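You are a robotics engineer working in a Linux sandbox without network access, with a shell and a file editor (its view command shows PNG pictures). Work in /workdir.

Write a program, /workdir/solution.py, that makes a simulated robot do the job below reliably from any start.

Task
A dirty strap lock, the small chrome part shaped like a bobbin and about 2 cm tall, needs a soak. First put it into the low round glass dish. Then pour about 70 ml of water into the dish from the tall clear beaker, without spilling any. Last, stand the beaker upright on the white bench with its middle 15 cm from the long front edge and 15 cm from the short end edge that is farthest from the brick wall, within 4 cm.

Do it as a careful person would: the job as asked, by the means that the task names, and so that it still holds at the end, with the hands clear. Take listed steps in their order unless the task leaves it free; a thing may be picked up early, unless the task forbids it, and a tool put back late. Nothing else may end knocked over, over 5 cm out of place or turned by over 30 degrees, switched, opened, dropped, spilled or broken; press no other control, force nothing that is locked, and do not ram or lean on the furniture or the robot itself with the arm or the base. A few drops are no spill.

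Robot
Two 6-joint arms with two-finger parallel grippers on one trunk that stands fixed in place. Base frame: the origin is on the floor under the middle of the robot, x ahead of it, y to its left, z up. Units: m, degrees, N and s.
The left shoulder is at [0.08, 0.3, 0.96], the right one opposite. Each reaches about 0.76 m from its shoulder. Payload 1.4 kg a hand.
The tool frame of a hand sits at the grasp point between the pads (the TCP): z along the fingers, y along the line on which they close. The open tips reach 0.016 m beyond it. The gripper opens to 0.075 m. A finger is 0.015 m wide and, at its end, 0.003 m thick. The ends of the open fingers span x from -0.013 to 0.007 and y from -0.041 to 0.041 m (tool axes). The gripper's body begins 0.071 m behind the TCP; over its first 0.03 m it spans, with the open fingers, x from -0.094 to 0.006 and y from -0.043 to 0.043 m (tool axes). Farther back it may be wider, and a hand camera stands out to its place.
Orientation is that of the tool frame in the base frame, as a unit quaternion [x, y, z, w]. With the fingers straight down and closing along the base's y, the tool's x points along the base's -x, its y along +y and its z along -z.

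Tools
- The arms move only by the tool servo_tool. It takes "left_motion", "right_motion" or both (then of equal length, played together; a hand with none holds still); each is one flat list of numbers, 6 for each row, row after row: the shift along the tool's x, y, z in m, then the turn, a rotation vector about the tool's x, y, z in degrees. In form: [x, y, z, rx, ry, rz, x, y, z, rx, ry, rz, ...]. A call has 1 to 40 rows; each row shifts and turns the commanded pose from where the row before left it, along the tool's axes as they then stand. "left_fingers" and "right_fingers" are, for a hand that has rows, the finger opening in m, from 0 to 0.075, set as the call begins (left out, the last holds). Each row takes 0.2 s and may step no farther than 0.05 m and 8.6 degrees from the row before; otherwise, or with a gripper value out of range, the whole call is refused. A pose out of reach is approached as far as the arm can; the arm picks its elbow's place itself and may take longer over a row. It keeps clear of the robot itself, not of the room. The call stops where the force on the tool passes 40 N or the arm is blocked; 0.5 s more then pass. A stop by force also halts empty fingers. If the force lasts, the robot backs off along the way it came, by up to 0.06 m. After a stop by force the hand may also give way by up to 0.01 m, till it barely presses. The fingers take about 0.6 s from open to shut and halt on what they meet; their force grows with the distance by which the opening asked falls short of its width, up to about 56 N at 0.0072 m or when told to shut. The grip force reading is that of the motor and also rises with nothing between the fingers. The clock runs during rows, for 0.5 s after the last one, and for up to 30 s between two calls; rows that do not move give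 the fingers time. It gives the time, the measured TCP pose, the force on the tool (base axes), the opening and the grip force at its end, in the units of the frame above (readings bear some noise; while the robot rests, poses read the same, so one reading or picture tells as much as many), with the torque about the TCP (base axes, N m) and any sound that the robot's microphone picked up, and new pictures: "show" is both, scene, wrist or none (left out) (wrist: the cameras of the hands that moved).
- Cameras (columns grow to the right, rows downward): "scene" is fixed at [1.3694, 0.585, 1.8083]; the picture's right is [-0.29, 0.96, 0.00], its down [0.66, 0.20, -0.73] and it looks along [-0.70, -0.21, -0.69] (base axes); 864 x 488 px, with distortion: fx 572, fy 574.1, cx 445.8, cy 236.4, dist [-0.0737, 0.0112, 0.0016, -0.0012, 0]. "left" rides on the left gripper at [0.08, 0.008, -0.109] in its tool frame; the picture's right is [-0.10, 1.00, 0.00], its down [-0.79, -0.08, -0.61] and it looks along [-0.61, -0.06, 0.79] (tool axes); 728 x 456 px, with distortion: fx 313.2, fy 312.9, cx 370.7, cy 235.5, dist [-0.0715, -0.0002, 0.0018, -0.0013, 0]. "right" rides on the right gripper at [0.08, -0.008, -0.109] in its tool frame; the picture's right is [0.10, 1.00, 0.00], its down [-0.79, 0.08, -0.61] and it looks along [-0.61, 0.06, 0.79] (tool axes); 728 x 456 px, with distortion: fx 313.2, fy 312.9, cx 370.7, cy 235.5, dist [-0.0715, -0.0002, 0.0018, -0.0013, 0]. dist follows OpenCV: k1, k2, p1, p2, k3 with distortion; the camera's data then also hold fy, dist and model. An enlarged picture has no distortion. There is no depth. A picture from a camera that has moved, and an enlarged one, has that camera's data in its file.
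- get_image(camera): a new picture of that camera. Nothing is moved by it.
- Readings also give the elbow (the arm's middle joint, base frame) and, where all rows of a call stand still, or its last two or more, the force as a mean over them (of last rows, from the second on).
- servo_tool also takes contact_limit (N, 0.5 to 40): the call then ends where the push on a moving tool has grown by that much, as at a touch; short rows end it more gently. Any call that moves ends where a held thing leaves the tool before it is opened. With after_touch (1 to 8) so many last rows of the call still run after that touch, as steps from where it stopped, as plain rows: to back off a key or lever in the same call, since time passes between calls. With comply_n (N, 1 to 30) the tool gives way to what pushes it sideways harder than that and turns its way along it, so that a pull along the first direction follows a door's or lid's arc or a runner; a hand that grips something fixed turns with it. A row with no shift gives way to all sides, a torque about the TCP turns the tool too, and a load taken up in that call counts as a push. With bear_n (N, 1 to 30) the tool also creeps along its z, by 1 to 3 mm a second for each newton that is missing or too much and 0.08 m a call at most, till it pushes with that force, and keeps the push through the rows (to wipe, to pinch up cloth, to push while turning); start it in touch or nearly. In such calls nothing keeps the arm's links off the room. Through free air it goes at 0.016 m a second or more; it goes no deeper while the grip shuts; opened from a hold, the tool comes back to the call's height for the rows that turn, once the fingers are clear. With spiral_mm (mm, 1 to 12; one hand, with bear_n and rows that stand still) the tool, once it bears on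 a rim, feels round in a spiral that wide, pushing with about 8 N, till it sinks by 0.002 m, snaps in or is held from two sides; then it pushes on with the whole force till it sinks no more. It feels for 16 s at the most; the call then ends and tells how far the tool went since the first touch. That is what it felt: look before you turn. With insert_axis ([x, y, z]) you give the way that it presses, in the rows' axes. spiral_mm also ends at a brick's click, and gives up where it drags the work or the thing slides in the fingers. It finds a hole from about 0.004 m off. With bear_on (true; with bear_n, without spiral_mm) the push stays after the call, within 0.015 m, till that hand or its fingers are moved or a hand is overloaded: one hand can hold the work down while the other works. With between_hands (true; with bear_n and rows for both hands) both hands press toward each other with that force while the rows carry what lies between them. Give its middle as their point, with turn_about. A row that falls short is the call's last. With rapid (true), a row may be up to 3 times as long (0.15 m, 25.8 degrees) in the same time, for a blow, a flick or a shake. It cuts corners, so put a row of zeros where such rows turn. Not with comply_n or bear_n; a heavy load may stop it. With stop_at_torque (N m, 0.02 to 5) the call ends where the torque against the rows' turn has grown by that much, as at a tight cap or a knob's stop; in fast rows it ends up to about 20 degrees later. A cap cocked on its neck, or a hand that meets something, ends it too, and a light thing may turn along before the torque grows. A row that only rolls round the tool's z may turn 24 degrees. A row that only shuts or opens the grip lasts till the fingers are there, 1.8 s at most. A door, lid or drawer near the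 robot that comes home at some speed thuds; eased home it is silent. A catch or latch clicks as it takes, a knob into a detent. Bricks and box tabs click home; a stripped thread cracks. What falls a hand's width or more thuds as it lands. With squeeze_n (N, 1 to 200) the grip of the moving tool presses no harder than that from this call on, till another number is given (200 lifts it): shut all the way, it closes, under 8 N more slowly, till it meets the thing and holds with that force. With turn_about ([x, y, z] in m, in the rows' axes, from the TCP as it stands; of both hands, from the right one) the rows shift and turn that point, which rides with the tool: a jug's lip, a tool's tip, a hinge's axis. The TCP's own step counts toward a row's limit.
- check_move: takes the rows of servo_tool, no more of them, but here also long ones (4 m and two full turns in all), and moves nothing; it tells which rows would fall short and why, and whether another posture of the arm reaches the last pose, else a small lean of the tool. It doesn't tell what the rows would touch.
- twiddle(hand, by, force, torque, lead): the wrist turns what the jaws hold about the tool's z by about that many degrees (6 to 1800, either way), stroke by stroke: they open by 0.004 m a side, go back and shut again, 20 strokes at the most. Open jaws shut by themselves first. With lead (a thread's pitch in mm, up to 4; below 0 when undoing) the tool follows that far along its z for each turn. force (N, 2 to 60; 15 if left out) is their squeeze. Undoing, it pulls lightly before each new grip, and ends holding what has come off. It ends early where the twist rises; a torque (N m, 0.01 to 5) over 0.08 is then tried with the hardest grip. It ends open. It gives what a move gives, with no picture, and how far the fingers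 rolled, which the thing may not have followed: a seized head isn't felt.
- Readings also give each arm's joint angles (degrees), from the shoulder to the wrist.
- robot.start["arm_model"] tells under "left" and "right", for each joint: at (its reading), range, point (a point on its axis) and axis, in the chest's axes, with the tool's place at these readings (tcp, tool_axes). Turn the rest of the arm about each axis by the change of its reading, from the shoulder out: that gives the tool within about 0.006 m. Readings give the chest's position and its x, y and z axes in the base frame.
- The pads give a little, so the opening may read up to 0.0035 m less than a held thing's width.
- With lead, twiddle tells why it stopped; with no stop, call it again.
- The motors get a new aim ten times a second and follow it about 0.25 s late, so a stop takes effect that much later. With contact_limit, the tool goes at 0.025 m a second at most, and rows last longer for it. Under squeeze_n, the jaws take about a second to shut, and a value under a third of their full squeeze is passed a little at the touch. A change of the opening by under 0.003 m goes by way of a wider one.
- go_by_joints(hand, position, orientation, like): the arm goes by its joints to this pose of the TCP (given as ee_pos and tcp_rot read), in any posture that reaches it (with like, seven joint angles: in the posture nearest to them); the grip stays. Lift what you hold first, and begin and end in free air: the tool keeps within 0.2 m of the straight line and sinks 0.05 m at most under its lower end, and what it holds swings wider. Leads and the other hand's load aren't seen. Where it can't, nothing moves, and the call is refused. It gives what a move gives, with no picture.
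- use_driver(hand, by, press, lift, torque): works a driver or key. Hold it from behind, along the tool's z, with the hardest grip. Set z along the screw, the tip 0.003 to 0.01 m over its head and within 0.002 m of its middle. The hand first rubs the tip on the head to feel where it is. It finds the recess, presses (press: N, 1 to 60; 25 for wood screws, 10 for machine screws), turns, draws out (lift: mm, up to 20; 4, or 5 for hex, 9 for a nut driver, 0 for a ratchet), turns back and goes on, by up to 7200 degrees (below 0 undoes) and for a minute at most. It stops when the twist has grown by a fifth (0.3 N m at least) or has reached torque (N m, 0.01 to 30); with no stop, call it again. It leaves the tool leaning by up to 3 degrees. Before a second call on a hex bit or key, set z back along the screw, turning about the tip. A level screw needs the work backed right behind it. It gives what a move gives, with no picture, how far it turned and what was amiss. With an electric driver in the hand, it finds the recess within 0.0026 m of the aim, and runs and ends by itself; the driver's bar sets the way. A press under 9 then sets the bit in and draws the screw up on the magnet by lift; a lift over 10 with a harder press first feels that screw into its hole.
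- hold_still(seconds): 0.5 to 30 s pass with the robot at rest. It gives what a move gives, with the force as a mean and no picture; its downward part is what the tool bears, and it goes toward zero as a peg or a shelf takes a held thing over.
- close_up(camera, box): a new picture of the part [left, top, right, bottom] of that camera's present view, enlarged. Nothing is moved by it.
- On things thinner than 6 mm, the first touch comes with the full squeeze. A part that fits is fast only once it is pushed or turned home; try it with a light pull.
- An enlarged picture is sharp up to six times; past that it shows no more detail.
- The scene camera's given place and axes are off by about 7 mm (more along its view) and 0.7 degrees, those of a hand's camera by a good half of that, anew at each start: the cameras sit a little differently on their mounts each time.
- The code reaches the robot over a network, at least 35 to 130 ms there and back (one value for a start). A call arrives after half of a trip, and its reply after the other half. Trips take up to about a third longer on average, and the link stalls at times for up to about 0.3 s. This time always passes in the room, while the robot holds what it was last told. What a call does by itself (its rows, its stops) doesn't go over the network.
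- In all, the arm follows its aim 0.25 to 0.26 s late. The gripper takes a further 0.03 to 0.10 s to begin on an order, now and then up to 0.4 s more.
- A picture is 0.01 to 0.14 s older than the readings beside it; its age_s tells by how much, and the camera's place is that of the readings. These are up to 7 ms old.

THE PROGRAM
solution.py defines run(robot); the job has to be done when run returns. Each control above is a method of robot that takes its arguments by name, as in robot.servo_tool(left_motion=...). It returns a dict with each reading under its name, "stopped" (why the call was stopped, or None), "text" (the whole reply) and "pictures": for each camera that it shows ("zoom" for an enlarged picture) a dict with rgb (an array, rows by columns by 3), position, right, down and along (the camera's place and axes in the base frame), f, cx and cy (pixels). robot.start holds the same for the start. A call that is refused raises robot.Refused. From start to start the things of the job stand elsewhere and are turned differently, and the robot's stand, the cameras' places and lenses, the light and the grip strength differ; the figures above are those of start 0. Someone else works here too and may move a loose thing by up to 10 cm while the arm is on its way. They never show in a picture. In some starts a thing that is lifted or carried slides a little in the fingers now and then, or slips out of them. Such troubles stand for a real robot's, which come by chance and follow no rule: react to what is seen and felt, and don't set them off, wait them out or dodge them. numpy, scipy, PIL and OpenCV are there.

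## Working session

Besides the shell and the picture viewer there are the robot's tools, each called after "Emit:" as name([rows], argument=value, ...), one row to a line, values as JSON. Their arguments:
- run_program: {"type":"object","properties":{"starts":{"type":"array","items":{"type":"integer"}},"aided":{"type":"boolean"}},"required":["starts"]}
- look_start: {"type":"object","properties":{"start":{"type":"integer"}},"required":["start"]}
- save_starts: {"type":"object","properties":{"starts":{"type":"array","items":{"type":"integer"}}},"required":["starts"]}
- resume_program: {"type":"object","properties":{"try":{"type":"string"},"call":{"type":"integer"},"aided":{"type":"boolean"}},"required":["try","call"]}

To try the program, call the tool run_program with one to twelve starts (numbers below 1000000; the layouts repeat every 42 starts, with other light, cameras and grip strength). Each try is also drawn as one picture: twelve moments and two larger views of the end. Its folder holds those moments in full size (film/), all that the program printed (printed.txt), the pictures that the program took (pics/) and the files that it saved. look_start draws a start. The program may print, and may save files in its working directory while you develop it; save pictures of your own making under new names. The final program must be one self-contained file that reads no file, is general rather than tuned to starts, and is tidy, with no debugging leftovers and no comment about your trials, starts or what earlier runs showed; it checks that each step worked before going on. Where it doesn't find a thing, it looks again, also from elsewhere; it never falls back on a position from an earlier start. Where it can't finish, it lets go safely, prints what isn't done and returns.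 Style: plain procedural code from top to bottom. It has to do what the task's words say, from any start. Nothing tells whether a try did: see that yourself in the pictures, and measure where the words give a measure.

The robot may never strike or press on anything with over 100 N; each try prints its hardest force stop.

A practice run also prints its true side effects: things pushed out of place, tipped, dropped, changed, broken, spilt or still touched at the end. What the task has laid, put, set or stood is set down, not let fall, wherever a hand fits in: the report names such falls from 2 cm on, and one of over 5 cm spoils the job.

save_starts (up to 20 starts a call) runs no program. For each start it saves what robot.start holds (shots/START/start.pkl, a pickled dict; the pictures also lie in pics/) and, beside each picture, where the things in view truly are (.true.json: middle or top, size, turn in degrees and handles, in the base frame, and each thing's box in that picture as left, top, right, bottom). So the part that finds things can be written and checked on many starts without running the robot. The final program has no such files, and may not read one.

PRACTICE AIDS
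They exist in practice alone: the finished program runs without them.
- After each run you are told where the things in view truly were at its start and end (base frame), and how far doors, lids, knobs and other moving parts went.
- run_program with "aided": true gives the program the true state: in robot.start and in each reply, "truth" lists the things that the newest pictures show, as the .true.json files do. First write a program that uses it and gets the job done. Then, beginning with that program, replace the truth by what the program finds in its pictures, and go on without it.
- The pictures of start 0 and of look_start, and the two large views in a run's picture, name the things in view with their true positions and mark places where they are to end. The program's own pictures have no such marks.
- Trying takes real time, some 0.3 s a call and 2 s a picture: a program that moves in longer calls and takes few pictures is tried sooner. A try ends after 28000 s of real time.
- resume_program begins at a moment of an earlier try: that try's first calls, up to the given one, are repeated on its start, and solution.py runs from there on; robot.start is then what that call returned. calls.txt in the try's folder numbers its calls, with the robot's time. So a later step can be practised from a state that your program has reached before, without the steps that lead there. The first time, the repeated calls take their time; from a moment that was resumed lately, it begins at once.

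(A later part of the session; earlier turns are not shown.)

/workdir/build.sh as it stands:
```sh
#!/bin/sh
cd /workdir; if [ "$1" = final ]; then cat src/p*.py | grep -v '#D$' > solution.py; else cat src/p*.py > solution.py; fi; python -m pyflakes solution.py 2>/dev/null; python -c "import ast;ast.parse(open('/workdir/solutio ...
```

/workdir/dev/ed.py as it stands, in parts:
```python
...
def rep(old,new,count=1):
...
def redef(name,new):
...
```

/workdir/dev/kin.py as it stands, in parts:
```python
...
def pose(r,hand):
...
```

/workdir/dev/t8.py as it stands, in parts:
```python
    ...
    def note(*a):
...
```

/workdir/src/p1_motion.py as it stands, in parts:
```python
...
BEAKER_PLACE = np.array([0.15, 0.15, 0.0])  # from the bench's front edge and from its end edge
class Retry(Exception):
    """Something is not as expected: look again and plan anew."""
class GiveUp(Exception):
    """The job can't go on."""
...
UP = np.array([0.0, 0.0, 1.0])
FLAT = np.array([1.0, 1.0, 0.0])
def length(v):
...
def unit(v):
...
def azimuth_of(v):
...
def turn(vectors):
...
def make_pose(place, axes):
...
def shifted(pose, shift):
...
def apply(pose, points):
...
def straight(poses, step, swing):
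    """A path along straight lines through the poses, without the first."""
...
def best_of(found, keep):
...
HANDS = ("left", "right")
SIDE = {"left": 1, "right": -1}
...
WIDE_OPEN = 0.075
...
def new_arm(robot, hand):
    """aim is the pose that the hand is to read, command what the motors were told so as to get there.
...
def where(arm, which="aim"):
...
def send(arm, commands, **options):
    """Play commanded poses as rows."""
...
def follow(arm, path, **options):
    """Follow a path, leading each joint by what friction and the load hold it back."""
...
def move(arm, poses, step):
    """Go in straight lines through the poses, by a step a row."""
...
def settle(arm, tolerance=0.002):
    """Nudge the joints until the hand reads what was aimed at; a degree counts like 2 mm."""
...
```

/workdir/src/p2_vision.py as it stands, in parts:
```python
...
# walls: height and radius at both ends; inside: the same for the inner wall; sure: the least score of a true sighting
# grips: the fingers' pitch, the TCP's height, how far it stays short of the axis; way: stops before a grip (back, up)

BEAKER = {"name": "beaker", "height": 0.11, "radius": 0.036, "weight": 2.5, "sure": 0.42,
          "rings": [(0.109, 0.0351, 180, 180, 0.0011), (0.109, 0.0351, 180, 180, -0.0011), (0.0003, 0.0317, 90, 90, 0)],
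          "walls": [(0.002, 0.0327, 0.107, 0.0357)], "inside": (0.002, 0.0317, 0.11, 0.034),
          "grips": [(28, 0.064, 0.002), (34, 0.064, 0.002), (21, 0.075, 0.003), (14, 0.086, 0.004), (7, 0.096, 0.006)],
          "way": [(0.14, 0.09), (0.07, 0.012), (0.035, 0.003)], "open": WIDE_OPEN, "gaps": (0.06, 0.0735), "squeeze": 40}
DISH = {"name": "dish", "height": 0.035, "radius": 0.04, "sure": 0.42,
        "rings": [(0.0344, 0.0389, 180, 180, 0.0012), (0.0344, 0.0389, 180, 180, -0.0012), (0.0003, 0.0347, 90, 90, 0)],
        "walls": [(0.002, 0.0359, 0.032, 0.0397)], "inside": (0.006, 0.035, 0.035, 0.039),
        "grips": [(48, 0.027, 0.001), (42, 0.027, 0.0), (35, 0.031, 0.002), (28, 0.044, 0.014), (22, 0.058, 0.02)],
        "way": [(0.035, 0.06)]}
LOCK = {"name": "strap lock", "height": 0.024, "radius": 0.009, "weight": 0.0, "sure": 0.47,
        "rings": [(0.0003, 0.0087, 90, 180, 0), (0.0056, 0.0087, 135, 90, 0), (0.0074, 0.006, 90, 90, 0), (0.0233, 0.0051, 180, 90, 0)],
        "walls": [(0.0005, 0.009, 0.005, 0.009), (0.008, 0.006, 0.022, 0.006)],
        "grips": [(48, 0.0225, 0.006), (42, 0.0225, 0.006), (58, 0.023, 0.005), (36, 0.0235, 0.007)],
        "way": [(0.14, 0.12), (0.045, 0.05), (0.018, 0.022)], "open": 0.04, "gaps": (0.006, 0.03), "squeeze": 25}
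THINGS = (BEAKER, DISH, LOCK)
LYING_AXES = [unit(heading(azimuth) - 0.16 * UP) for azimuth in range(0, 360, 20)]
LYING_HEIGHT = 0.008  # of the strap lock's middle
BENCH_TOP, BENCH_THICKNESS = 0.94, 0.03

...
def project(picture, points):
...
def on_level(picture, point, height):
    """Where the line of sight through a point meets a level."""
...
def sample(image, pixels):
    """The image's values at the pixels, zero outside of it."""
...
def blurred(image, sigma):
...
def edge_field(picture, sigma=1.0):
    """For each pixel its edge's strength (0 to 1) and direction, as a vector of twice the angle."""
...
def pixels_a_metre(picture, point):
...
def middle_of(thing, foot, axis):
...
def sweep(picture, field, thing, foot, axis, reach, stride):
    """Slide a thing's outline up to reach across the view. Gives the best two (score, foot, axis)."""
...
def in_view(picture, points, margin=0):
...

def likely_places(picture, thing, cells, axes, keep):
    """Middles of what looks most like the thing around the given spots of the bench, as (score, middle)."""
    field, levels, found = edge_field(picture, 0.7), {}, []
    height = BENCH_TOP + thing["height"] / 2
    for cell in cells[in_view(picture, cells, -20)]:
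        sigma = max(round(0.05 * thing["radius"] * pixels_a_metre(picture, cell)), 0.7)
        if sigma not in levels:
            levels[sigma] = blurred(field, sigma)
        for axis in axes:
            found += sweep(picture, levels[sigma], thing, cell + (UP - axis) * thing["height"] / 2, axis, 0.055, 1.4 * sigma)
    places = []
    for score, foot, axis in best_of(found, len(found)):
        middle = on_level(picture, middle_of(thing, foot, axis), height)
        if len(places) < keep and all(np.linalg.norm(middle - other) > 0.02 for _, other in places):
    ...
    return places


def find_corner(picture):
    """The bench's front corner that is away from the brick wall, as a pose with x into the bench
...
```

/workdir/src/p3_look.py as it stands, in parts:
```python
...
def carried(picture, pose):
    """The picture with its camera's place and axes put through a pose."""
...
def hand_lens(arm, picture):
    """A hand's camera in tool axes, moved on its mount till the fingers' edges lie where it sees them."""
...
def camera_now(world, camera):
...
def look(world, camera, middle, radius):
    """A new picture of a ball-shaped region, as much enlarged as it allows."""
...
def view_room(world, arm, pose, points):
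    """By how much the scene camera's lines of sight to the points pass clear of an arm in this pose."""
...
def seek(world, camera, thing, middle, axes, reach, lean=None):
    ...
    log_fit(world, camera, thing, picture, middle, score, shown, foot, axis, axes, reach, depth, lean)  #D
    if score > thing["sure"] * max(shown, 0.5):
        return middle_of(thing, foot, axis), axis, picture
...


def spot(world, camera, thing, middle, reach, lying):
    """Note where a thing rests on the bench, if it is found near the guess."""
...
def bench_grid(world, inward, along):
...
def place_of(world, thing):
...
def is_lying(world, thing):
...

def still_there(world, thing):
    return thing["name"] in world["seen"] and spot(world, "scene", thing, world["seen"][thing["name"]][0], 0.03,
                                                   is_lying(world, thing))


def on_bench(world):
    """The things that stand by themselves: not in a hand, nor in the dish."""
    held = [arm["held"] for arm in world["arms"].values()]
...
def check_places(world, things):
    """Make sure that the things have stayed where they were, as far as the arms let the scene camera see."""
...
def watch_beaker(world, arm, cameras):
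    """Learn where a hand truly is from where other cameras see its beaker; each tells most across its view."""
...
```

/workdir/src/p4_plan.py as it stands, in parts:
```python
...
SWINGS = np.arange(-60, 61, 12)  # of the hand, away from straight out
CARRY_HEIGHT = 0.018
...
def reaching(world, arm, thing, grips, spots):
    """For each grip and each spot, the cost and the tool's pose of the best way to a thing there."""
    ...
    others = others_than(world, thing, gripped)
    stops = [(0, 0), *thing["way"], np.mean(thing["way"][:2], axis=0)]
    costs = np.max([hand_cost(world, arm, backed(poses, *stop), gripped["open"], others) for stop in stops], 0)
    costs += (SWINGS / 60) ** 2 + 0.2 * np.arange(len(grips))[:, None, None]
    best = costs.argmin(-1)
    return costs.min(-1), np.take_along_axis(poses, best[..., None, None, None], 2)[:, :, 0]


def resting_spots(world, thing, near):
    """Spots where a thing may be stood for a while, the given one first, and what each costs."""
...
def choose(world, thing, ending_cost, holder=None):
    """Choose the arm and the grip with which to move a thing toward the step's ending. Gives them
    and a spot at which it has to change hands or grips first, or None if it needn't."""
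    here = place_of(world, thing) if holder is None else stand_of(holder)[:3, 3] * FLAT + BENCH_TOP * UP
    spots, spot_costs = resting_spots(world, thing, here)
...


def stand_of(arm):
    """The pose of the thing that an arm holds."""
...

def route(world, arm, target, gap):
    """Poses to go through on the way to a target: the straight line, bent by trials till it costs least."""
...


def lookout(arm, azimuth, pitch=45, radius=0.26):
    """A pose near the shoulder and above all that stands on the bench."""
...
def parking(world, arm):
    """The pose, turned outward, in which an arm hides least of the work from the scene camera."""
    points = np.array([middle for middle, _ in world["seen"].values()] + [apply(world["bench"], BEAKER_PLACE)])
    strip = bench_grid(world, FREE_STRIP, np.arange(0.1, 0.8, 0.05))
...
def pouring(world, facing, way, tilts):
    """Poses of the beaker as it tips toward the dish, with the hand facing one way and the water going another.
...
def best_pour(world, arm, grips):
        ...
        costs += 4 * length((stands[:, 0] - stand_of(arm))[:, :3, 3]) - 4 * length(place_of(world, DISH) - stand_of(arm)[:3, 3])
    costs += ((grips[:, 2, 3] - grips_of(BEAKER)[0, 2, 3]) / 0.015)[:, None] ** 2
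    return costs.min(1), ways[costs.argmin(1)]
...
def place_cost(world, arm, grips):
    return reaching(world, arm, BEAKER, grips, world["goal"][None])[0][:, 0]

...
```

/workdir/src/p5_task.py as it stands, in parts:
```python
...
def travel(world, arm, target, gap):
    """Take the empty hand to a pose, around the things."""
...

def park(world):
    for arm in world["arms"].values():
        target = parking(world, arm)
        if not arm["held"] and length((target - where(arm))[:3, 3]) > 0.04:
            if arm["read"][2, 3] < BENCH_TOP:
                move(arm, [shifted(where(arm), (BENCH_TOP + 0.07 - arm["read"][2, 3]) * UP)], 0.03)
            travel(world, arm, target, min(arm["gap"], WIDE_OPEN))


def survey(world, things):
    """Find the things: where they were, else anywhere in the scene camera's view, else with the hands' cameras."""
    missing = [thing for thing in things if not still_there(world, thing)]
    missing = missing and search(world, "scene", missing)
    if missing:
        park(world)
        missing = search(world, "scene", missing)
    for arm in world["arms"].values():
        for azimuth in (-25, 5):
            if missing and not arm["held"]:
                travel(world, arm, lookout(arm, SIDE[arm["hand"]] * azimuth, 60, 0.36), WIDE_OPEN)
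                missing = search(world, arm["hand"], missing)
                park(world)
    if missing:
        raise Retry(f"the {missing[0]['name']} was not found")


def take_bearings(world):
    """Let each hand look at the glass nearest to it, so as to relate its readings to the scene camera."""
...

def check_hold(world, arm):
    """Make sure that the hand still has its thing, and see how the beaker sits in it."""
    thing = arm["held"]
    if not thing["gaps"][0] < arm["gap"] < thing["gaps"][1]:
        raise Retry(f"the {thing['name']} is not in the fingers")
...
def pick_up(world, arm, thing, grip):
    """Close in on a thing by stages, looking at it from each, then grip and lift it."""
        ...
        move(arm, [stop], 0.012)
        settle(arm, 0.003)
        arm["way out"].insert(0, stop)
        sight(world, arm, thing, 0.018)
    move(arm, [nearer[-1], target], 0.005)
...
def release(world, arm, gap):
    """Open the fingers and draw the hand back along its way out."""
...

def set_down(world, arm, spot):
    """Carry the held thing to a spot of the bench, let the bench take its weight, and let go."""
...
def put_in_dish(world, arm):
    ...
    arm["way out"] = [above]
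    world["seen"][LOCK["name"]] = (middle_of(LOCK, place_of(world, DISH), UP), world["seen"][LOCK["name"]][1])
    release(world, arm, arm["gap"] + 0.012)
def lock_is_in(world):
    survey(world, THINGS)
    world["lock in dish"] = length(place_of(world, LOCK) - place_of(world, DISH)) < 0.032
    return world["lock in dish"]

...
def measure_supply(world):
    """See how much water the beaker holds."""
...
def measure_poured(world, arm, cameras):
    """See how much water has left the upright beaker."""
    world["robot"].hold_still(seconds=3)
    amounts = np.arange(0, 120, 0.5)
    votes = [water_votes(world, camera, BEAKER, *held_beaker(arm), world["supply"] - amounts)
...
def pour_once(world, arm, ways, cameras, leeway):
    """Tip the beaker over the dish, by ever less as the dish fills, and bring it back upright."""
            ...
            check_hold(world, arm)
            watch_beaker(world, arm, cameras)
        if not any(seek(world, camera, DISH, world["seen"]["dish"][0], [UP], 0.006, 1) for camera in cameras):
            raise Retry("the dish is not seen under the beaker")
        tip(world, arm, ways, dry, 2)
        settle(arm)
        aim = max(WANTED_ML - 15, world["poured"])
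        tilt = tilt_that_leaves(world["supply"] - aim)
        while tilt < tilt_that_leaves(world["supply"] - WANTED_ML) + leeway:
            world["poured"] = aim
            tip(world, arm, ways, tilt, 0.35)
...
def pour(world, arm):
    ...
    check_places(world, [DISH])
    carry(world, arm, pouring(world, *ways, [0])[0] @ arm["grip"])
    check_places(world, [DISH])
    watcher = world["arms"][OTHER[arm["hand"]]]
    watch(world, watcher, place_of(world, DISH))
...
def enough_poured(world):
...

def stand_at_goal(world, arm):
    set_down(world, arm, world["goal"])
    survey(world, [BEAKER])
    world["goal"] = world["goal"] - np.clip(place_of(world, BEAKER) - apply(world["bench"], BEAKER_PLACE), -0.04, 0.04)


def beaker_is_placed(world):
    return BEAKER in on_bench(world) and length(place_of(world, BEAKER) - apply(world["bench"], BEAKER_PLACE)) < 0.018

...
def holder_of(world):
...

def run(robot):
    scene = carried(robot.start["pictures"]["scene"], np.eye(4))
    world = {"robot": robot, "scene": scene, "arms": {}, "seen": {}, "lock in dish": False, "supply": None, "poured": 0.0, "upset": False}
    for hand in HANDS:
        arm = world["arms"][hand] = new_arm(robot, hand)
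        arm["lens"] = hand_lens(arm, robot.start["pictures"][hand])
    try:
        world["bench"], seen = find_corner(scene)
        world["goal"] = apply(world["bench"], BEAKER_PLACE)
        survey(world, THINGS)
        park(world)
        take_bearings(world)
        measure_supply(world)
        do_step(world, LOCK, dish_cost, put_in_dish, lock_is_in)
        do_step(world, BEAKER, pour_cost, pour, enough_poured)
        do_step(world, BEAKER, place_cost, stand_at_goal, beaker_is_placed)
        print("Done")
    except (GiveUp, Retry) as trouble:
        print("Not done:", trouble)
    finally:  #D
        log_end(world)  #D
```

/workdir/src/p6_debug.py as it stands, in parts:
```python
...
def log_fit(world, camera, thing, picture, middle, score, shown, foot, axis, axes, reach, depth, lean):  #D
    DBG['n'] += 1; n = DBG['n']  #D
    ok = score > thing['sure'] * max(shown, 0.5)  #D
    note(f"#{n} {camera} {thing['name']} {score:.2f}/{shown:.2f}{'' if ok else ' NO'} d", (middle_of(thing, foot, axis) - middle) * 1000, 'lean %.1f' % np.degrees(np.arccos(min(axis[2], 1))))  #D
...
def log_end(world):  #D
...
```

View /workdir/dev/m.jpg

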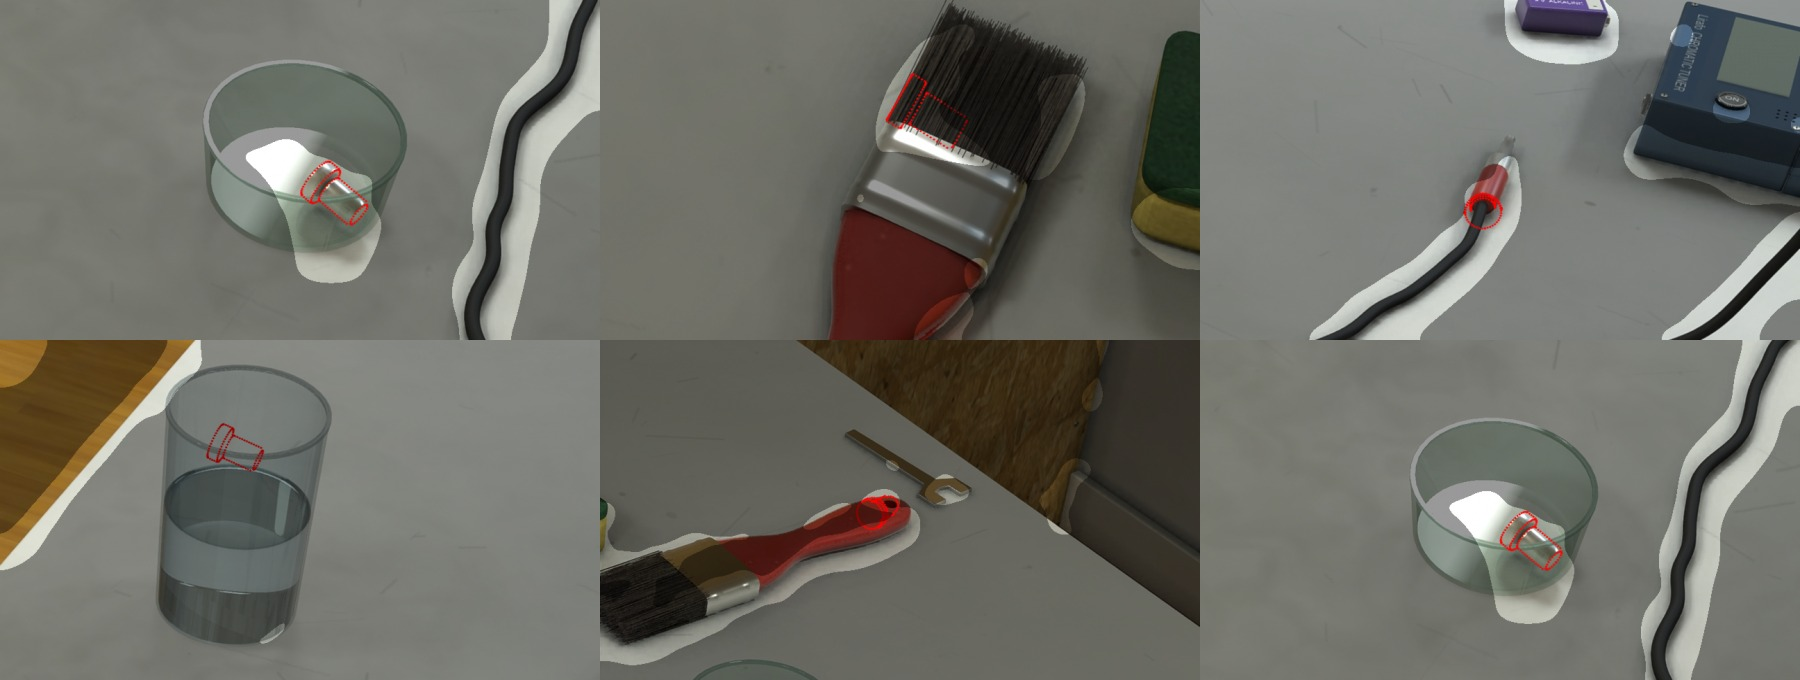

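```bash
cd /workdir/dev && python - <<'E'
from ed import *
redef('backed','''
def backed(pose, back, up, dip=0):
    """A tool pose drawn back on the level, raised, and with its fingers dipped."""
    return shifted(pose, up * UP - back * unit(pose[..., :3, 2] * FLAT)) @ make_pose(np.zeros(3), turn([0, dip, 0]))
''')
rep('"way": [(0.14, 0.09), (0.07, 0.012), (0.035, 0.003)]','"way": [(0.13, 0.065, 24), (0.07, 0.012, 3), (0.035, 0.003, 0)]')
rep('"way": [(0.035, 0.06)]','"way": [(0.035, 0.06, 0)]')
rep('"way": [(0.14, 0.12), (0.045, 0.05), (0.018, 0.022)]','"way": [(0.13, 0.11, 8), (0.045, 0.05, 0), (0.018, 0.022, 0)]')
rep('stops = [(0, 0), *thing["way"]','stops = [(0, 0, 0), *thing["way"]')
rep('way: stops before a grip (back, up)','way: stops before a grip (back, up, dip)')
redef('search','''
def bench_tiles(world, camera):
    """Pictures that cover the front part of the bench, each with its share of spots."""
    shares = [bench_grid(world, (0.05, 0.13, 0.21, 0.29), along + np.array([-0.08, 0, 0.08])) for along in (0.15, 0.39, 0.63, 0.87)]
    return [(look(world, camera, cells.mean(0) + 0.03 * UP, 0.2), cells)
            for cells in shares if in_view(camera_now(world, camera), cells).any()]


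def search(world, camera, things):
    """Go over the bench with one camera, for things that stand upright. Gives those that it didn't find."""
    tiles, missing = bench_tiles(world, camera) if things else [], []
    for thing in things:
        guesses = [guess for picture, cells in tiles for guess in likely_places(picture, thing, cells, 4)]
        note('guesses', thing['name'], [(round(float(s), 2), m[:2].round(2).tolist()) for s, m in best_of(guesses, 4)])  #D
        if not any(spot(world, camera, thing, middle, 0.015 if camera == "scene" else 0.05, False) for _, middle in best_of(guesses, 4)):
            missing.append(thing)
    return missing


def search_fallen_lock(world):
    """Look for the strap lock, also on its side, where the bench shows a small change since it was last seen."""
    guesses = []
    for (earlier, _), (picture, cells) in zip(world["earlier tiles"], bench_tiles(world, "scene")):
        scale = pixels_a_metre(picture, cells.mean(0))
        change = np.log((picture["rgb"] + np.float32(20)) / (earlier["rgb"] + np.float32(20))).mean(2)
        change = np.abs(blurred(change, 0.001 * scale) - blurred(change, 0.005 * scale))
        blobs = blurred(change, 0.006 * scale) - 2 * blurred(change, 0.02 * scale)
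        spots = cells.mean(0) + np.mgrid[-0.17:0.17:0.003, -0.14:0.14:0.003, LYING_HEIGHT:1].reshape(3, -1).T
        room = np.min([view_room(world, arm, where(arm), spots) for arm in world["arms"].values()], 0)
        guesses += list(zip(sample(blobs, project(picture, spots)) * (room > 0.015), spots))
    note('blobs', [(round(float(s), 3), m[:2].round(2).tolist()) for s, m in apart(guesses, 4)])  #D
    return any(score > 0.008 and spot(world, "scene", LOCK, middle, 0.01, lying)
               for score, middle in apart(guesses, 4) for lying in (False, True))
''')
redef('likely_places','''
def apart(guesses, keep):
    """The best of (score, place) that don't lie close together."""
    kept = []
    for score, place in best_of(guesses, len(guesses)):
        if len(kept) < keep and all(length(place - other) > 0.02 for _, other in kept):
            kept.append((score, place))
    return kept


def likely_places(picture, thing, cells):
    """Middles of what looks most like the thing around the given spots of the bench, as (score, middle)."""
    field, levels, found = edge_field(picture, 0.7), {}, []
    for cell in cells[in_view(picture, cells, -20)]:
        sigma = max(round(0.05 * thing["radius"] * pixels_a_metre(picture, cell)), 0.7)
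        if sigma not in levels:
            levels[sigma] = blurred(field, sigma)
        found += sweep(picture, levels[sigma], thing, cell, UP, 0.055, 1.4 * sigma)
    height = BENCH_TOP + thing["height"] / 2
    return [(score, on_level(picture, middle_of(thing, foot, UP), height)) for score, foot, _ in found]
''')
rep('guesses = [guess for picture, cells in tiles for guess in likely_places(picture, thing, cells, 4)]','guesses = apart([guess for picture, cells in tiles for guess in likely_places(picture, thing, cells)], 5)')
rep('for s, m in best_of(guesses, 4)])','for s, m in guesses])')
rep('for _, middle in best_of(guesses, 4)):','for _, middle in guesses):')
redef('survey','''
def survey(world, things):
    """Find the things: where they were, else anywhere in the scene camera's view, else with the hands' cameras."""
    missing = search(world, "scene", [thing for thing in things if not still_there(world, thing)])
    if missing and park(world):
        missing = search(world, "scene", missing)
    if LOCK in missing and world["earlier tiles"] and search_fallen_lock(world):
        missing.remove(LOCK)
    for arm in world["arms"].values():
        for azimuth in (-25, 5):
            if missing and not arm["held"]:
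                travel(world, arm, lookout(arm, SIDE[arm["hand"]] * azimuth, 60, 0.36), WIDE_OPEN)
                missing = search(world, arm["hand"], search(world, "scene", missing))
                park(world)
    if missing:
        raise Retry(f"the {missing[0]['name']} was not found")
''')
redef('park','''
def park(world):
    """Take the empty hands out of the way. Tells whether one had to move."""
    moved = False
    for arm in world["arms"].values():
        target = parking(world, arm)
        if not arm["held"] and length((target - where(arm))[:3, 3]) > 0.04:
            if arm["read"][2, 3] < BENCH_TOP:
                move(arm, [shifted(where(arm), (BENCH_TOP + 0.07 - arm["read"][2, 3]) * UP)], 0.03)
            travel(world, arm, target, min(arm["gap"], WIDE_OPEN))
            moved = True
    return moved
''')
rep('''    world["lock in dish"] = length(place_of(world, LOCK) - place_of(world, DISH)) < 0.032
''','''    world["lock in dish"] = length(place_of(world, LOCK) - place_of(world, DISH)) < 0.034
    if not world["lock in dish"]:
        world["earlier tiles"] = bench_tiles(world, "scene")
''')
rep('''"seen": {}, "lock in dish"''','''"seen": {}, "earlier tiles": [], "lock in dish"''')
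rep('''    if score > thing["sure"] * max(shown, 0.5):''','''    if score > (LYING_SURE if thing is LOCK and axis[2] < 0.5 else thing["sure"]) * max(shown, 0.5):''')
rep("ok = score > thing['sure'] * max(shown, 0.5)","ok = score > (LYING_SURE if thing is LOCK and axis[2] < 0.5 else thing['sure']) * max(shown, 0.5)")
rep('''LYING_HEIGHT = 0.008  # of the strap lock's middle
''','''LYING_HEIGHT, LYING_SURE = 0.008, 0.33  # the strap lock on its side
''')
E
cd .. && ./build.sh && cd dev && python t8.py "range(42)" | cut -c1-200
```

```text
1301 solution.py
0 s:l42(2.7) d35 | b:l21(8.2) P-24,-55(4.3) | b:l21(4.7)>59,-9 R4.9 b:r28(0.8) | 2s
1 s:r42(1.2) d48 | b:r21(5.2) P36,40(3.6) R2.6 | b:r21(0.1) | 2s
2 s:l48(4.0) d28 | b:l14(10.1) P-12,-68(6.1) | b:l14(3.7)>54,7 b:r28(0.1) | 2s
3 s:l48(0.8) d48 | b:l21(4.9) P-36,-40(2.9) | b:l21(0.7) R3.6 | 2s
4 s:l48(0.8) d48 | b:l28(2.8) P-24,-40(2.2) | b:l28(0.2) | 2s
5 s:r48(0.8) d48 | b:l28(6.0)>47,15 b:r28(2.7) P24,40(3.1) | b:r28(0.0) | 2s
6 s:l48(6.1) d42 | b:l21(5.5) P-24,-55(3.9) | b:l21(0.4) | 2s
7 s:l36(6.6) d42 | b:r21(6.0) P12,68(5.4) | b:r21(0.1) | 2s
8 s:l48(7.5) d22 | b:l28(11.3)>56,15 b:r14(7.9) P12,68(6.6) | b:r14(0.2) | 2s
9 s:r48(1.2) d42 | b:r21(5.9) P24,55(4.7) | b:r21(0.1) | 2s
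10 s:l42(1.2) d48 | b:l28(7.5) P-24,-55(4.1) | b:l28(3.4)>48,15 b:r28(0.2) | 2s
11 s:r48(0.8) d48 | b:l28(6.2)>48,12 b:r28(2.9) P36,40(3.2) | b:r28(0.0) | 2s
12 s:l48(1.3) d42 | b:l21(5.3) P-24,-55(3.9) | b:l21(0.1) | 2s
13 s:r48(0.9) d48 | b:r14(6.1) P36,40(4.8) R4.1 | b:r14(0.2) | 2s
14 s:r48(0.8) d48 | b:l28(8.2)>48,12 b:r28(4.7) P24,55(5.0) | b:r28(0.1) | 2s
15 s:l42(33.1) d48 | b:l21(5.2) P-36,-40(2.8) | b:l21(1.0) R2.8 | 2s
16 s:l48(1.3) d42 | b:l21(5.5) P-24,-55(3.8) | b:l21(0.4) | 2s
17 s:l42(2.4) d35 | b:l14(6.6) P-24,-55(4.6) | b:l14(0.3) | 2s
18 s:r48(1.0) d48 | b:l28(8.0)>51,10 b:r28(4.7) P24,55(5.0) | b:r28(0.0) | 3s
19 s:l48(1.4) d42 | b:l14(7.1) P-24,-55(4.5) | b:l14(0.8) | 2s
20 s:r48(0.8) d48 | b:l7(10.2) P-12,-68(6.5) | b:l7(0.7) | 2s
21 s:l48(0.8) d48 | b:l21(4.5) P-36,-40(2.9) | b:l21(0.4) | 2s
22 s:l36(7.3) d22 | b:l7(18.7)>63,7 b:r14(6.8) P24,55(5.5) R7.1 | b:r14(0.2) | 3s
23 s:l48(4.3) d22 | b:r14(6.9) P12,68(5.6) | b:r14(0.2) | 2s
24 s:l42(1.6) d48 R3.9 | b:l28(2.7) P-24,-40(2.3) | b:l28(0.0) | 2s
25 s:l48(0.9) d48 | b:l21(5.4) P-24,-55(3.8) | b:l21(0.4) R3.6 | 2s
26 s:l36(7.0) d22 | b:l7(13.6) P-12,-68(8.9) | b:l7(4.2)>54,7 b:r28(0.1) | 2s
27 s:l48(0.8) d48 | b:r28(2.9) P24,40(3.1) | b:r28(0.0) | 2s
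28 s:l48(1.8) d42 | b:l28(6.4)>54,7 b:r28(2.9) P36,40(3.2) | b:r28(0.0) | 2s
29 s:r36(1.9) d48 | b:l14(6.6) P-24,-55(4.4) | b:l14(0.4) | 2s
30 s:l48(1.1) d48 | b:r28(3.0) P36,40(3.1) | b:r28(0.0) | 2s
31 s:l42(1.6) d48 | b:l28(6.0) P-36,-40(2.6) | b:l28(3.3)>48,12 b:r28(0.1) | 2s
32 s:l48(1.9) d35 | b:l21(5.8) P-24,-55(4.2) | b:l21(0.4) | 2s
33 s:r48(3.3) d28 | b:r7(10.5) P12,68(7.1) | b:r7(0.7) | 2s
34 s:l48(1.4) d42 | b:l14(8.6) P-36,-55(4.4) | b:l14(3.7)>54,10 b:r28(0.2) R2.8 | 2s
35 s:l36(328799.3)>58,-4 no way was found to move the strap lock within the arms' reach 0s
36 s:r36(2.2) d42 | b:l21(9.3)>54,7 b:r28(4.7) P24,55(5.1) | b:r28(0.0) | 2s
37 s:l42(1.8) d48 R3.7 | b:l21(4.3) P-24,-40(2.7) | b:l21(0.4) | 2s
38 s:l48(1.0) d48 | b:l21(5.0) P-36,-40(2.7) | b:l21(0.9) R3.0 | 2s
39 s:l48(1.1) d48 | b:l21(4.7) P-36,-40(3.0) | b:l21(0.4) | 2s
40 s:l48(0.9) d48 | b:l21(4.6) P-36,-40(2.9) | b:l21(0.4) | 2s
41 s:l48(1.9) d42 | b:l14(6.6) P-24,-55(4.5) | b:l14(0.3) | 2s
```

```bash
cd /workdir/dev && python - <<'E'
from ed import *
rep('''    costs += (SWINGS / 60) ** 2 + 0.2 * np.arange(len(grips))[:, None, None]
''','''    costs += (SWINGS / 60) ** 2 + 0.2 * np.arange(len(grips))[:, None, None]
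    if is_lying(world, thing):
        costs += 1.5 * np.sin(2 * np.radians(facing - azimuth_of(world["seen"][thing["name"]][1]))) ** 2
''')
redef('still_there','''
def still_there(world, thing):
    if thing["name"] not in world["seen"]:
        return False
    lying = is_lying(world, thing)
    return spot(world, "scene", thing, world["seen"][thing["name"]][0], 0.008 if lying else 0.03, lying)
''')
rep('''(middle_of(LOCK, place_of(world, DISH), UP), world["seen"][LOCK["name"]][1])''','''(middle_of(LOCK, place_of(world, DISH), UP), UP)''')
rep('/ 0.015)[:, None] ** 2','/ 0.013)[:, None] ** 2')
redef('set_down','')
redef('lower','''
def lower(world, arm, target):
    """Let the bench take the held thing's weight, and let go."""
    thing = arm["held"]
    move(arm, [target], 0.003)
    world["seen"][thing["name"]] = (middle_of(thing, stand_of(arm)[:3, 3], UP), UP)
    for share, depth in ((0.5, 0.002), (0.0, 0.004)) if arm["load"] else ():
        arm["load"] *= share
        move(arm, [shifted(target, -depth * UP)], 0.003)
    arm["way out"] = [backed(where(arm, "read"), *stop) for stop in thing["way"][::-1]]
    release(world, arm, thing["open"])


def set_down(world, arm, place, checked=True):
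    """Carry the held thing to a place on the bench and stand it there."""
    target = reaching(world, arm, arm["held"], arm["grip"][None], place[None])[1][0, 0]
    stand = target @ np.linalg.inv(arm["grip"])
    carry(world, arm, backed(target, 0.004, CARRY_HEIGHT), checked)
    lower(world, arm, stand @ arm["grip"])
''')
redef('carry','''
def carry(world, arm, target, checked=True):
    """Carry the held thing low over the bench to a pose of the tool, checking the hold on the way."""
    path = straight([where(arm), *route(world, arm, target, arm["gap"])], 0.01, 2.5)
    for leg in np.array_split(path, len(path) // 16 + 1):
        follow(arm, leg)
        if checked:
            check_hold(world, arm)
            check_places(world, [DISH])
    settle(arm, 0.003)
''')
rep('''    carry(world, arm, pouring(world, *ways, [0])[0] @ arm["grip"])
    check_places(world, [DISH])
''','''    carry(world, arm, pouring(world, *ways, [0])[0] @ arm["grip"])
''')
redef('recover','''
def clear_hands(world):
    """Open and park each hand that holds nothing, or has lost what it held."""
    for arm in world["arms"].values():
        thing = arm["held"]
        if thing:
            send(arm, [arm["command"]] * 4)
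            if is_gripping(arm, thing):
                continue
            arm["way out"] = [backed(where(arm, "read"), *stop) for stop in ((0.01, 0.03, 0), thing["way"][0])]
        if arm["way out"]:
            release(world, arm, BEAKER["open"] if world["lock in dish"] else LOCK["open"])
        arm.update(arm["bearings"])
    park(world)
''')
redef('do_step','''
def get_ready(world):
    """Find the bench, the things and the water's level, and relate the arms to the scene camera."""
    picture = world["robot"].get_image(camera="scene")["pictures"]["scene"]
    world["bench"], edge_seen = find_corner(carried(picture, np.eye(4)))
    if edge_seen < 0.035:
        raise Retry("the bench's corner is not seen")
    survey(world, THINGS)
    park(world)
    take_bearings(world)
    measure_supply(world)


def handle(world, thing, ending_cost, ending, is_done):
    """Get a thing into a hand that can do a step, by way of the bench where needed, and do the step."""
    for _ in range(8):
        if holder_of(world) is None:
            if is_done(world):
                return
            arm, grip, _ = choose(world, thing, ending_cost)
            pick_up(world, arm, thing, grip)
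        arm, _, relay = choose(world, thing, ending_cost, holder_of(world))
        if relay is None:
            ending(world, arm)
            if is_done(world):
                return
        else:
            set_down(world, arm, relay)
            survey(world, [thing])
    raise GiveUp(f"the {thing['name']} did not come to its place")


def persist(world, action, *details):
    """Do something; after each trouble, clear the hands, find the things anew and take it up again."""
    for attempt in range(10):
        try:
            if attempt:
                clear_hands(world)
                survey(world, on_bench(world))
            return action(world, *details)
        except Retry as trouble:
            print(f"Looking again: {trouble}")
            note('RETRY', trouble)  #D
    raise GiveUp("the troubles did not end")


def let_go(world):
    """Stand what is held on the nearest free part of the bench, and take the hands away."""
    for _ in range(3):
        try:
            clear_hands(world)
            arm = holder_of(world)
            if arm:
                spots, costs = resting_spots(world, arm["held"], place_below(arm))
                costs += reaching(world, arm, arm["held"], arm["grip"][None], spots)[0][0]
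                set_down(world, arm, spots[costs.argmin()], checked=False)
            return
        except (Retry, world["robot"].Refused) as trouble:
            print(f"Trouble in letting go: {trouble}")
''')
redef('run','''
def run(robot):
    world = {"robot": robot, "scene": carried(robot.start["pictures"]["scene"], np.eye(4)), "arms": {}, "seen": {},
             "earlier tiles": [], "lock in dish": False, "poured": 0.0, "allowance": np.zeros(3)}
    for hand in HANDS:
        arm = world["arms"][hand] = new_arm(robot, hand)
        arm["lens"] = hand_lens(arm, robot.start["pictures"][hand])
    steps = {"putting the strap lock into the dish": (LOCK, dish_cost, put_in_dish, lock_is_in),
             "pouring the water": (BEAKER, pour_cost, pour, enough_poured),
             "standing the beaker at its place": (BEAKER, place_cost, stand_at_goal, beaker_is_placed)}
    try:
        persist(world, get_ready)
        for name in list(steps):
            persist(world, handle, *steps[name])
            del steps[name]
        print("Done")
    except (GiveUp, robot.Refused) as trouble:
        let_go(world)
        print(f"Not done: {', '.join(steps)} ({trouble})")
    finally:  #D
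        log_end(world)  #D
''')
rep('''def check_hold(world, arm):''','''def is_gripping(arm, thing):
    return thing["gaps"][0] < arm["gap"] < thing["gaps"][1]


def check_hold(world, arm):''')
rep('''if not thing["gaps"][0] < arm["gap"] < thing["gaps"][1]:''','if not is_gripping(arm, thing):',2)
rep('stand_of(holder)[:3, 3] * FLAT + BENCH_TOP * UP','place_below(holder)')
rep('''def route(world,''','''def place_below(arm):
    return stand_of(arm)[:3, 3] * FLAT + BENCH_TOP * UP


def goal_of(world):
    return apply(world["bench"], BEAKER_PLACE)


def route(world,''')
rep('+ [apply(world["bench"], BEAKER_PLACE)])','+ [goal_of(world)])')
rep('world["goal"][None])','goal_of(world)[None])')
redef('stand_at_goal','''
def stand_at_goal(world, arm):
    """Set the beaker down at its place, and note by how much to aim off should it have to be done again."""
    set_down(world, arm, goal_of(world) + world["allowance"])
    survey(world, [BEAKER])
    world["allowance"] = np.clip(world["allowance"] + goal_of(world) - place_of(world, BEAKER), -0.03, 0.03)
''')
rep('length(place_of(world, BEAKER) - apply(world["bench"], BEAKER_PLACE)) < 0.018','length(place_of(world, BEAKER) - goal_of(world)) < 0.022')
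rep('''    watch_beaker(world, arm, cameras)
    for leeway in (4, 6, 8):
        pour_once(world, arm, ways, cameras, leeway)
        settle(arm, 0.003)
        measure_poured(world, arm, cameras)
        if enough_poured(world):
            return park(world)
    raise Retry("too little water has come out")
''','''    watch_beaker(world, arm, cameras)
    if world["poured"]:
        measure_poured(world, arm, cameras)
    for leeway in (4, 6, 8):
        if not enough_poured(world):
            pour_once(world, arm, ways, cameras, leeway)
            measure_poured(world, arm, cameras)
    park(world)
''')
rep('''    world["robot"].hold_still(seconds=3)
    amounts''','''    settle(arm, 0.003)
    world["robot"].hold_still(seconds=3)
    amounts''')
E
cd .. && ./build.sh
```

```text
1347 solution.py
```

Emit:
run_program(starts=[15,22,8,33,20,3,5,13], aided=true)

```text
start 15: the program ran to its end; ended at 258 s after 181 calls; force stops 0; side effects: none; picture: runs/020_start15/film.png
truly, at the start (base frame, m): chrome strap lock middle [0.668, 0.303, 0.952], turned 178.0 degrees; glass cleaning dish middle [0.554, 0.082, 0.958], turned -61.0 degrees; beaker of water middle [0.598, 0.341, 0.995], turned 98.0 degrees; bench front strip top [0.615, 0.38, 0.94], turned 0.0 degrees; open-ended spanner middle [0.815, -0.179, 0.941], turned 5.0 degrees
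truly, at the end (base frame, m): chrome strap lock middle [0.554, 0.078, 0.956], turned 119.0 degrees; glass cleaning dish middle [0.554, 0.082, 0.958], turned -61.0 degrees; beaker of water middle [0.631, -0.07, 0.995], turned 58.0 degrees; bench front strip top [0.615, 0.38, 0.94], turned 0.0 degrees
The beaker holds 180 ml
72 ml have been poured
Done
end beaker 110.0; end dish 74.0; t 256.9 cpu 28

start 22: the program ran to its end; ended at 394 s after 283 calls; force stops 0; side effects: none; picture: runs/020_start22/film.png
truly, at the start (base frame, m): chrome strap lock middle [0.674, 0.096, 0.952], turned -135.0 degrees; glass cleaning dish middle [0.662, -0.097, 0.958], turned -41.0 degrees; beaker of water middle [0.802, 0.166, 0.995], turned 47.0 degrees; bench front strip top [0.715, 0.18, 0.94], turned 0.0 degrees
truly, at the end (base frame, m): chrome strap lock middle [0.667, -0.103, 0.956], turned -150.0 degrees; glass cleaning dish middle [0.662, -0.097, 0.958], turned -41.0 degrees; beaker of water middle [0.732, -0.273, 0.995], turned 2.0 degrees; bench front strip top [0.715, 0.18, 0.94], turned 0.0 degrees
truly, parts that move: amplifier power key slides from 0 (shut) to 2 (open) mm: -0 at the start, -0 to -0 on the way, -0 at the end; amplifier volume knob turns from 0 (shut) to 300 (open) degrees: 0 at the start, 0 to 0 on the way, 0 at the end; amplifier gain knob turns from 0 (shut) to 300 (open) degrees: 150 at the start, 150 to 150 on the way, 150 at the end
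The beaker holds 181 ml
Looking again: the left hand doesn't see the beaker where it was
Looking again: the left hand doesn't see the beaker where it was
Looking again: the left hand doesn't see the beaker where it was
Looking again: the left hand doesn't see the beaker where it was
Looking again: the left hand doesn't see the beaker where it was
Looking again: the left hand doesn't see the beaker where it was
Looking again: the left hand doesn't see the beaker where it was
66 ml have been poured
Done
end beaker 117.0; end dish 69.0; t 392.9 cpu 47

start 8: the program ran to its end; ended at 199 s after 197 calls; force stops 0; side effects: none; picture: runs/020_start8/film.png
truly, at the start (base frame, m): chrome strap lock middle [0.61, 0.125, 0.952], turned -50.0 degrees; glass cleaning dish middle [0.697, -0.046, 0.958], turned -135.0 degrees; beaker of water middle [0.678, 0.242, 0.995], turned -170.0 degrees; bench front strip top [0.615, 0.18, 0.94], turned 0.0 degrees
truly, at the end (base frame, m): chrome strap lock middle [0.542, 0.036, 0.952], turned -60.0 degrees; glass cleaning dish middle [0.697, -0.046, 0.958], turned -135.0 degrees; beaker of water middle [0.678, 0.242, 0.995], turned -170.0 degrees; bench front strip top [0.615, 0.18, 0.94], turned 0.0 degrees
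The beaker holds 182 ml
Looking again: the strap lock is not where it was
Looking again: the strap lock is not where it was
Looking again: the strap lock is not where it was
Looking again: the strap lock is not where it was
Looking again: the strap lock is not where it was
Looking again: the strap lock is not where it was
Looking again: the strap lock is not where it was
Looking again: the strap lock is not where it was
Looking again: the strap lock is not where it was
Looking again: the strap lock is not where it was
Not done: putting the strap lock into the dish, pouring the water, standing the beaker at its place (the troubles did not end)
t 199.0 cpu 31

start 33: the program ran to its end; ended at 280 s after 189 calls; force stops 0; side effects: none; picture: runs/020_start33/film.png
truly, at the start (base frame, m): chrome strap lock middle [0.599, -0.162, 0.952], turned 39.0 degrees; glass cleaning dish middle [0.687, -0.053, 0.958], turned -4.0 degrees; beaker of water middle [0.698, 0.069, 0.995], turned 73.0 degrees; bench front strip top [0.615, 0.08, 0.94], turned 0.0 degrees
truly, at the end (base frame, m): chrome strap lock middle [0.7, -0.043, 0.952], turned 138.0 degrees; glass cleaning dish middle [0.687, -0.053, 0.958], turned -4.0 degrees; beaker of water middle [0.698, 0.069, 0.995], turned 73.0 degrees; bench front strip top [0.615, 0.08, 0.94], turned 0.0 degrees
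truly, parts that move: amplifier power key slides from 0 (shut) to 2 (open) mm: -0 at the start, -0 to -0 on the way, -0 at the end
The beaker holds 180 ml
Looking again: the right hand doesn't see the beaker where it was
Looking again: the right hand doesn't see the beaker where it was
Looking again: the right hand doesn't see the beaker where it was
Looking again: the right hand doesn't see the beaker where it was
Looking again: the right hand doesn't see the beaker where it was
Looking again: the right hand doesn't see the beaker where it was
Looking again: the right hand doesn't see the beaker where it was
Looking again: the right hand doesn't see the beaker where it was
Looking again: the right hand doesn't see the beaker where it was
Looking again: the right hand doesn't see the beaker where it was
Not done: pouring the water, standing the beaker at its place (the troubles did not end)
t 279.8 cpu 39

start 20: the program ran to its end; ended at 343 s after 260 calls; force stops 2, the hardest at 40 N; side effects: none; picture: runs/020_start20/film.png
truly, at the start (base frame, m): chrome strap lock middle [0.547, 0.005, 0.952], turned 148.0 degrees; glass cleaning dish middle [0.578, -0.166, 0.958], turned 64.0 degrees; beaker of water middle [0.768, 0.133, 0.995], turned 117.0 degrees; bench front strip top [0.774, 0.117, 0.94], turned -45.0 degrees; open-ended spanner middle [0.521, -0.42, 0.941], turned -40.0 degrees; dusting brush middle [0.594, -0.283, 0.948], turned 45.0 degrees
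truly, at the end (base frame, m): chrome strap lock middle [0.574, -0.167, 0.956], turned 128.0 degrees; glass cleaning dish middle [0.577, -0.167, 0.958], turned 64.0 degrees; beaker of water middle [0.428, -0.285, 0.995], turned 79.0 degrees; bench front strip top [0.774, 0.117, 0.94], turned -45.0 degrees; open-ended spanner middle [0.521, -0.42, 0.941], turned -40.0 degrees; dusting brush middle [0.594, -0.283, 0.948], turned 45.0 degrees
he hardest at 40 N
!! 211.6 stops so far: 2, the hardest at 40 N
!! 219.9 stops so far: 2, the hardest at 40 N
!! 228.0 stops so far: 2, the hardest at 40 N
!! 236.3 stops so far: 2, the hardest at 40 N
!! 246.8 stops so far: 2, the hardest at 40 N
!! 256.9 stops so far: 2, the hardest at 40 N
!! 257.7 stops so far: 2, the hardest at 40 N
!! 258.5 stops so far: 2, the hardest at 40 N
!! 259.3 stops so far: 2, the hardest at 40 N
75 ml have been poured
!! 267.1 stops so far: 2, the hardest at 40 N
!! 269.7 stops so far: 2, the hardest at 40 N
Looking again: the beaker has slid in the fingers
!! 274.0 stops so far: 2, the hardest at 40 N
!! 277.4 stops so far: 2, the hardest at 40 N
Looking again: the beaker is not seen in the hand
!! 281.2 stops so far: 2, the hardest at 40 N
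!! 283.1 stops so far: 2, the hardest at 40 N
Looking again: the beaker is not seen in the hand
!! 286.8 stops so far: 2, the hardest at 40 N
!! 288.7 stops so far: 2, the hardest at 40 N
Looking again: the beaker is not seen in the hand
!! 292.4 stops so far: 2, the hardest at 40 N
!! 294.2 stops so far: 2, the hardest at 40 N
Looking again: the beaker is not seen in the hand
!! 298.1 stops so far: 2, the hardest at 40 N
!! 299.9 stops so far: 2, the hardest at 40 N
Looking again: the beaker is not seen in the hand
!! 303.8 stops so far: 2, the hardest at 40 N
!! 305.6 stops so far: 2, the hardest at 40 N
Looking again: the beaker is not seen in the hand
!! 309.3 stops so far: 2, the hardest at 40 N
!! 311.1 stops so far: 2, the hardest at 40 N
Looking again: the beaker is not seen in the hand
!! 314.9 stops so far: 2, the hardest at 40 N
!! 316.7 stops so far: 2, the hardest at 40 N
Looking again: the beaker is not seen in the hand
!! 320.4 stops so far: 2, the hardest at 40 N
!! 322.3 stops so far: 2, the hardest at 40 N
Looking again: the beaker is not seen in the hand
!! 326.0 stops so far: 2, the hardest at 40 N
!! 328.0 stops so far: 2, the hardest at 40 N
!! 328.8 stops so far: 2, the hardest at 40 N
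!! 329.6 stops so far: 2, the hardest at 40 N
!! 330.4 stops so far: 2, the hardest at 40 N
!! 332.4 stops so far: 2, the hardest at 40 N
!! 333.2 stops so far: 2, the hardest at 40 N
!! 334.0 stops so far: 2, the hardest at 40 N
!! 336.0 stops so far: 2, the hardest at 40 N
!! 340.2 stops so far: 2, the hardest at 40 N
!! 342.4 stops so far: 2, the hardest at 40 N
Not done: standing the beaker at its place (the troubles did not end)
end beaker 107.0; end dish 77.0; t 342.4 cpu 58

start 3: the program ran to its end; ended at 246 s after 176 calls; force stops 0; side effects: none; picture: runs/020_start3/film.png
truly, at the start (base frame, m): chrome strap lock middle [0.445, 0.136, 0.952], turned 74.0 degrees; glass cleaning dish middle [0.501, -0.042, 0.958], turned -136.0 degrees; beaker of water middle [0.605, 0.222, 0.995], turned -41.0 degrees; bench front strip top [0.515, 0.28, 0.94], turned 0.0 degrees; open-ended spanner middle [0.715, -0.279, 0.941], turned 5.0 degrees; dusting brush middle [0.67, -0.13, 0.948], turned 90.0 degrees
truly, at the end (base frame, m): chrome strap lock middle [0.505, -0.043, 0.956], turned 46.0 degrees; glass cleaning dish middle [0.501, -0.042, 0.958], turned -136.0 degrees; beaker of water middle [0.541, -0.172, 0.995], turned -90.0 degrees; bench front strip top [0.515, 0.28, 0.94], turned 0.0 degrees
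truly, parts that move: amplifier power key slides from 0 (shut) to 2 (open) mm: -0 at the start, -0 to -0 on the way, -0 at the end; amplifier volume knob turns from 0 (shut) to 300 (open) degrees: 0 at the start, 0 to 0 on the way, 0 at the end
The beaker holds 182 ml
78 ml have been poured
Done
end beaker 107.0; end dish 77.0; t 244.5 cpu 29

start 5: the program ran to its end; ended at 336 s after 237 calls; force stops 0; side effects: none; picture: runs/020_start5/film.png
truly, at the start (base frame, m): chrome strap lock middle [0.443, 0.132, 0.952], turned 7.0 degrees; glass cleaning dish middle [0.489, -0.08, 0.958], turned -167.0 degrees; beaker of water middle [0.547, 0.217, 0.995], turned 74.0 degrees; bench front strip top [0.515, 0.18, 0.94], turned 0.0 degrees
truly, at the end (base frame, m): glass cleaning dish middle [0.49, -0.081, 0.958], turned -167.0 degrees; beaker of water middle [0.541, -0.27, 0.995], turned 26.0 degrees; bench front strip top [0.515, 0.18, 0.94], turned 0.0 degrees
The beaker holds 180 ml
Looking again: the right hand doesn't see the strap lock where it was
Looking again: the beaker is not seen in the hand
56 ml have been poured
72 ml have been poured
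Done
end beaker 112.0; end dish 76.0; t 334.5 cpu 39

start 13: the program ran to its end; ended at 224 s after 151 calls; force stops 0; side effects: none; picture: runs/020_start13/film.png
truly, at the start (base frame, m): chrome strap lock middle [0.492, 0.062, 0.952], turned -96.0 degrees; glass cleaning dish middle [0.553, -0.025, 0.958], turned 20.0 degrees; beaker of water middle [0.58, 0.156, 0.995], turned 170.0 degrees; bench front strip top [0.565, 0.23, 0.94], turned 0.0 degrees; dusting brush middle [0.72, -0.18, 0.948], turned 90.0 degrees
truly, at the end (base frame, m): chrome strap lock middle [0.554, -0.027, 0.956], turned -104.0 degrees; glass cleaning dish middle [0.553, -0.025, 0.958], turned 20.0 degrees; beaker of water middle [0.581, -0.226, 0.995], turned 136.0 degrees; bench front strip top [0.565, 0.23, 0.94], turned 0.0 degrees
The beaker holds 180 ml
69 ml have been poured
Done
end beaker 111.0; end dish 73.0; t 222.4 cpu 27
```

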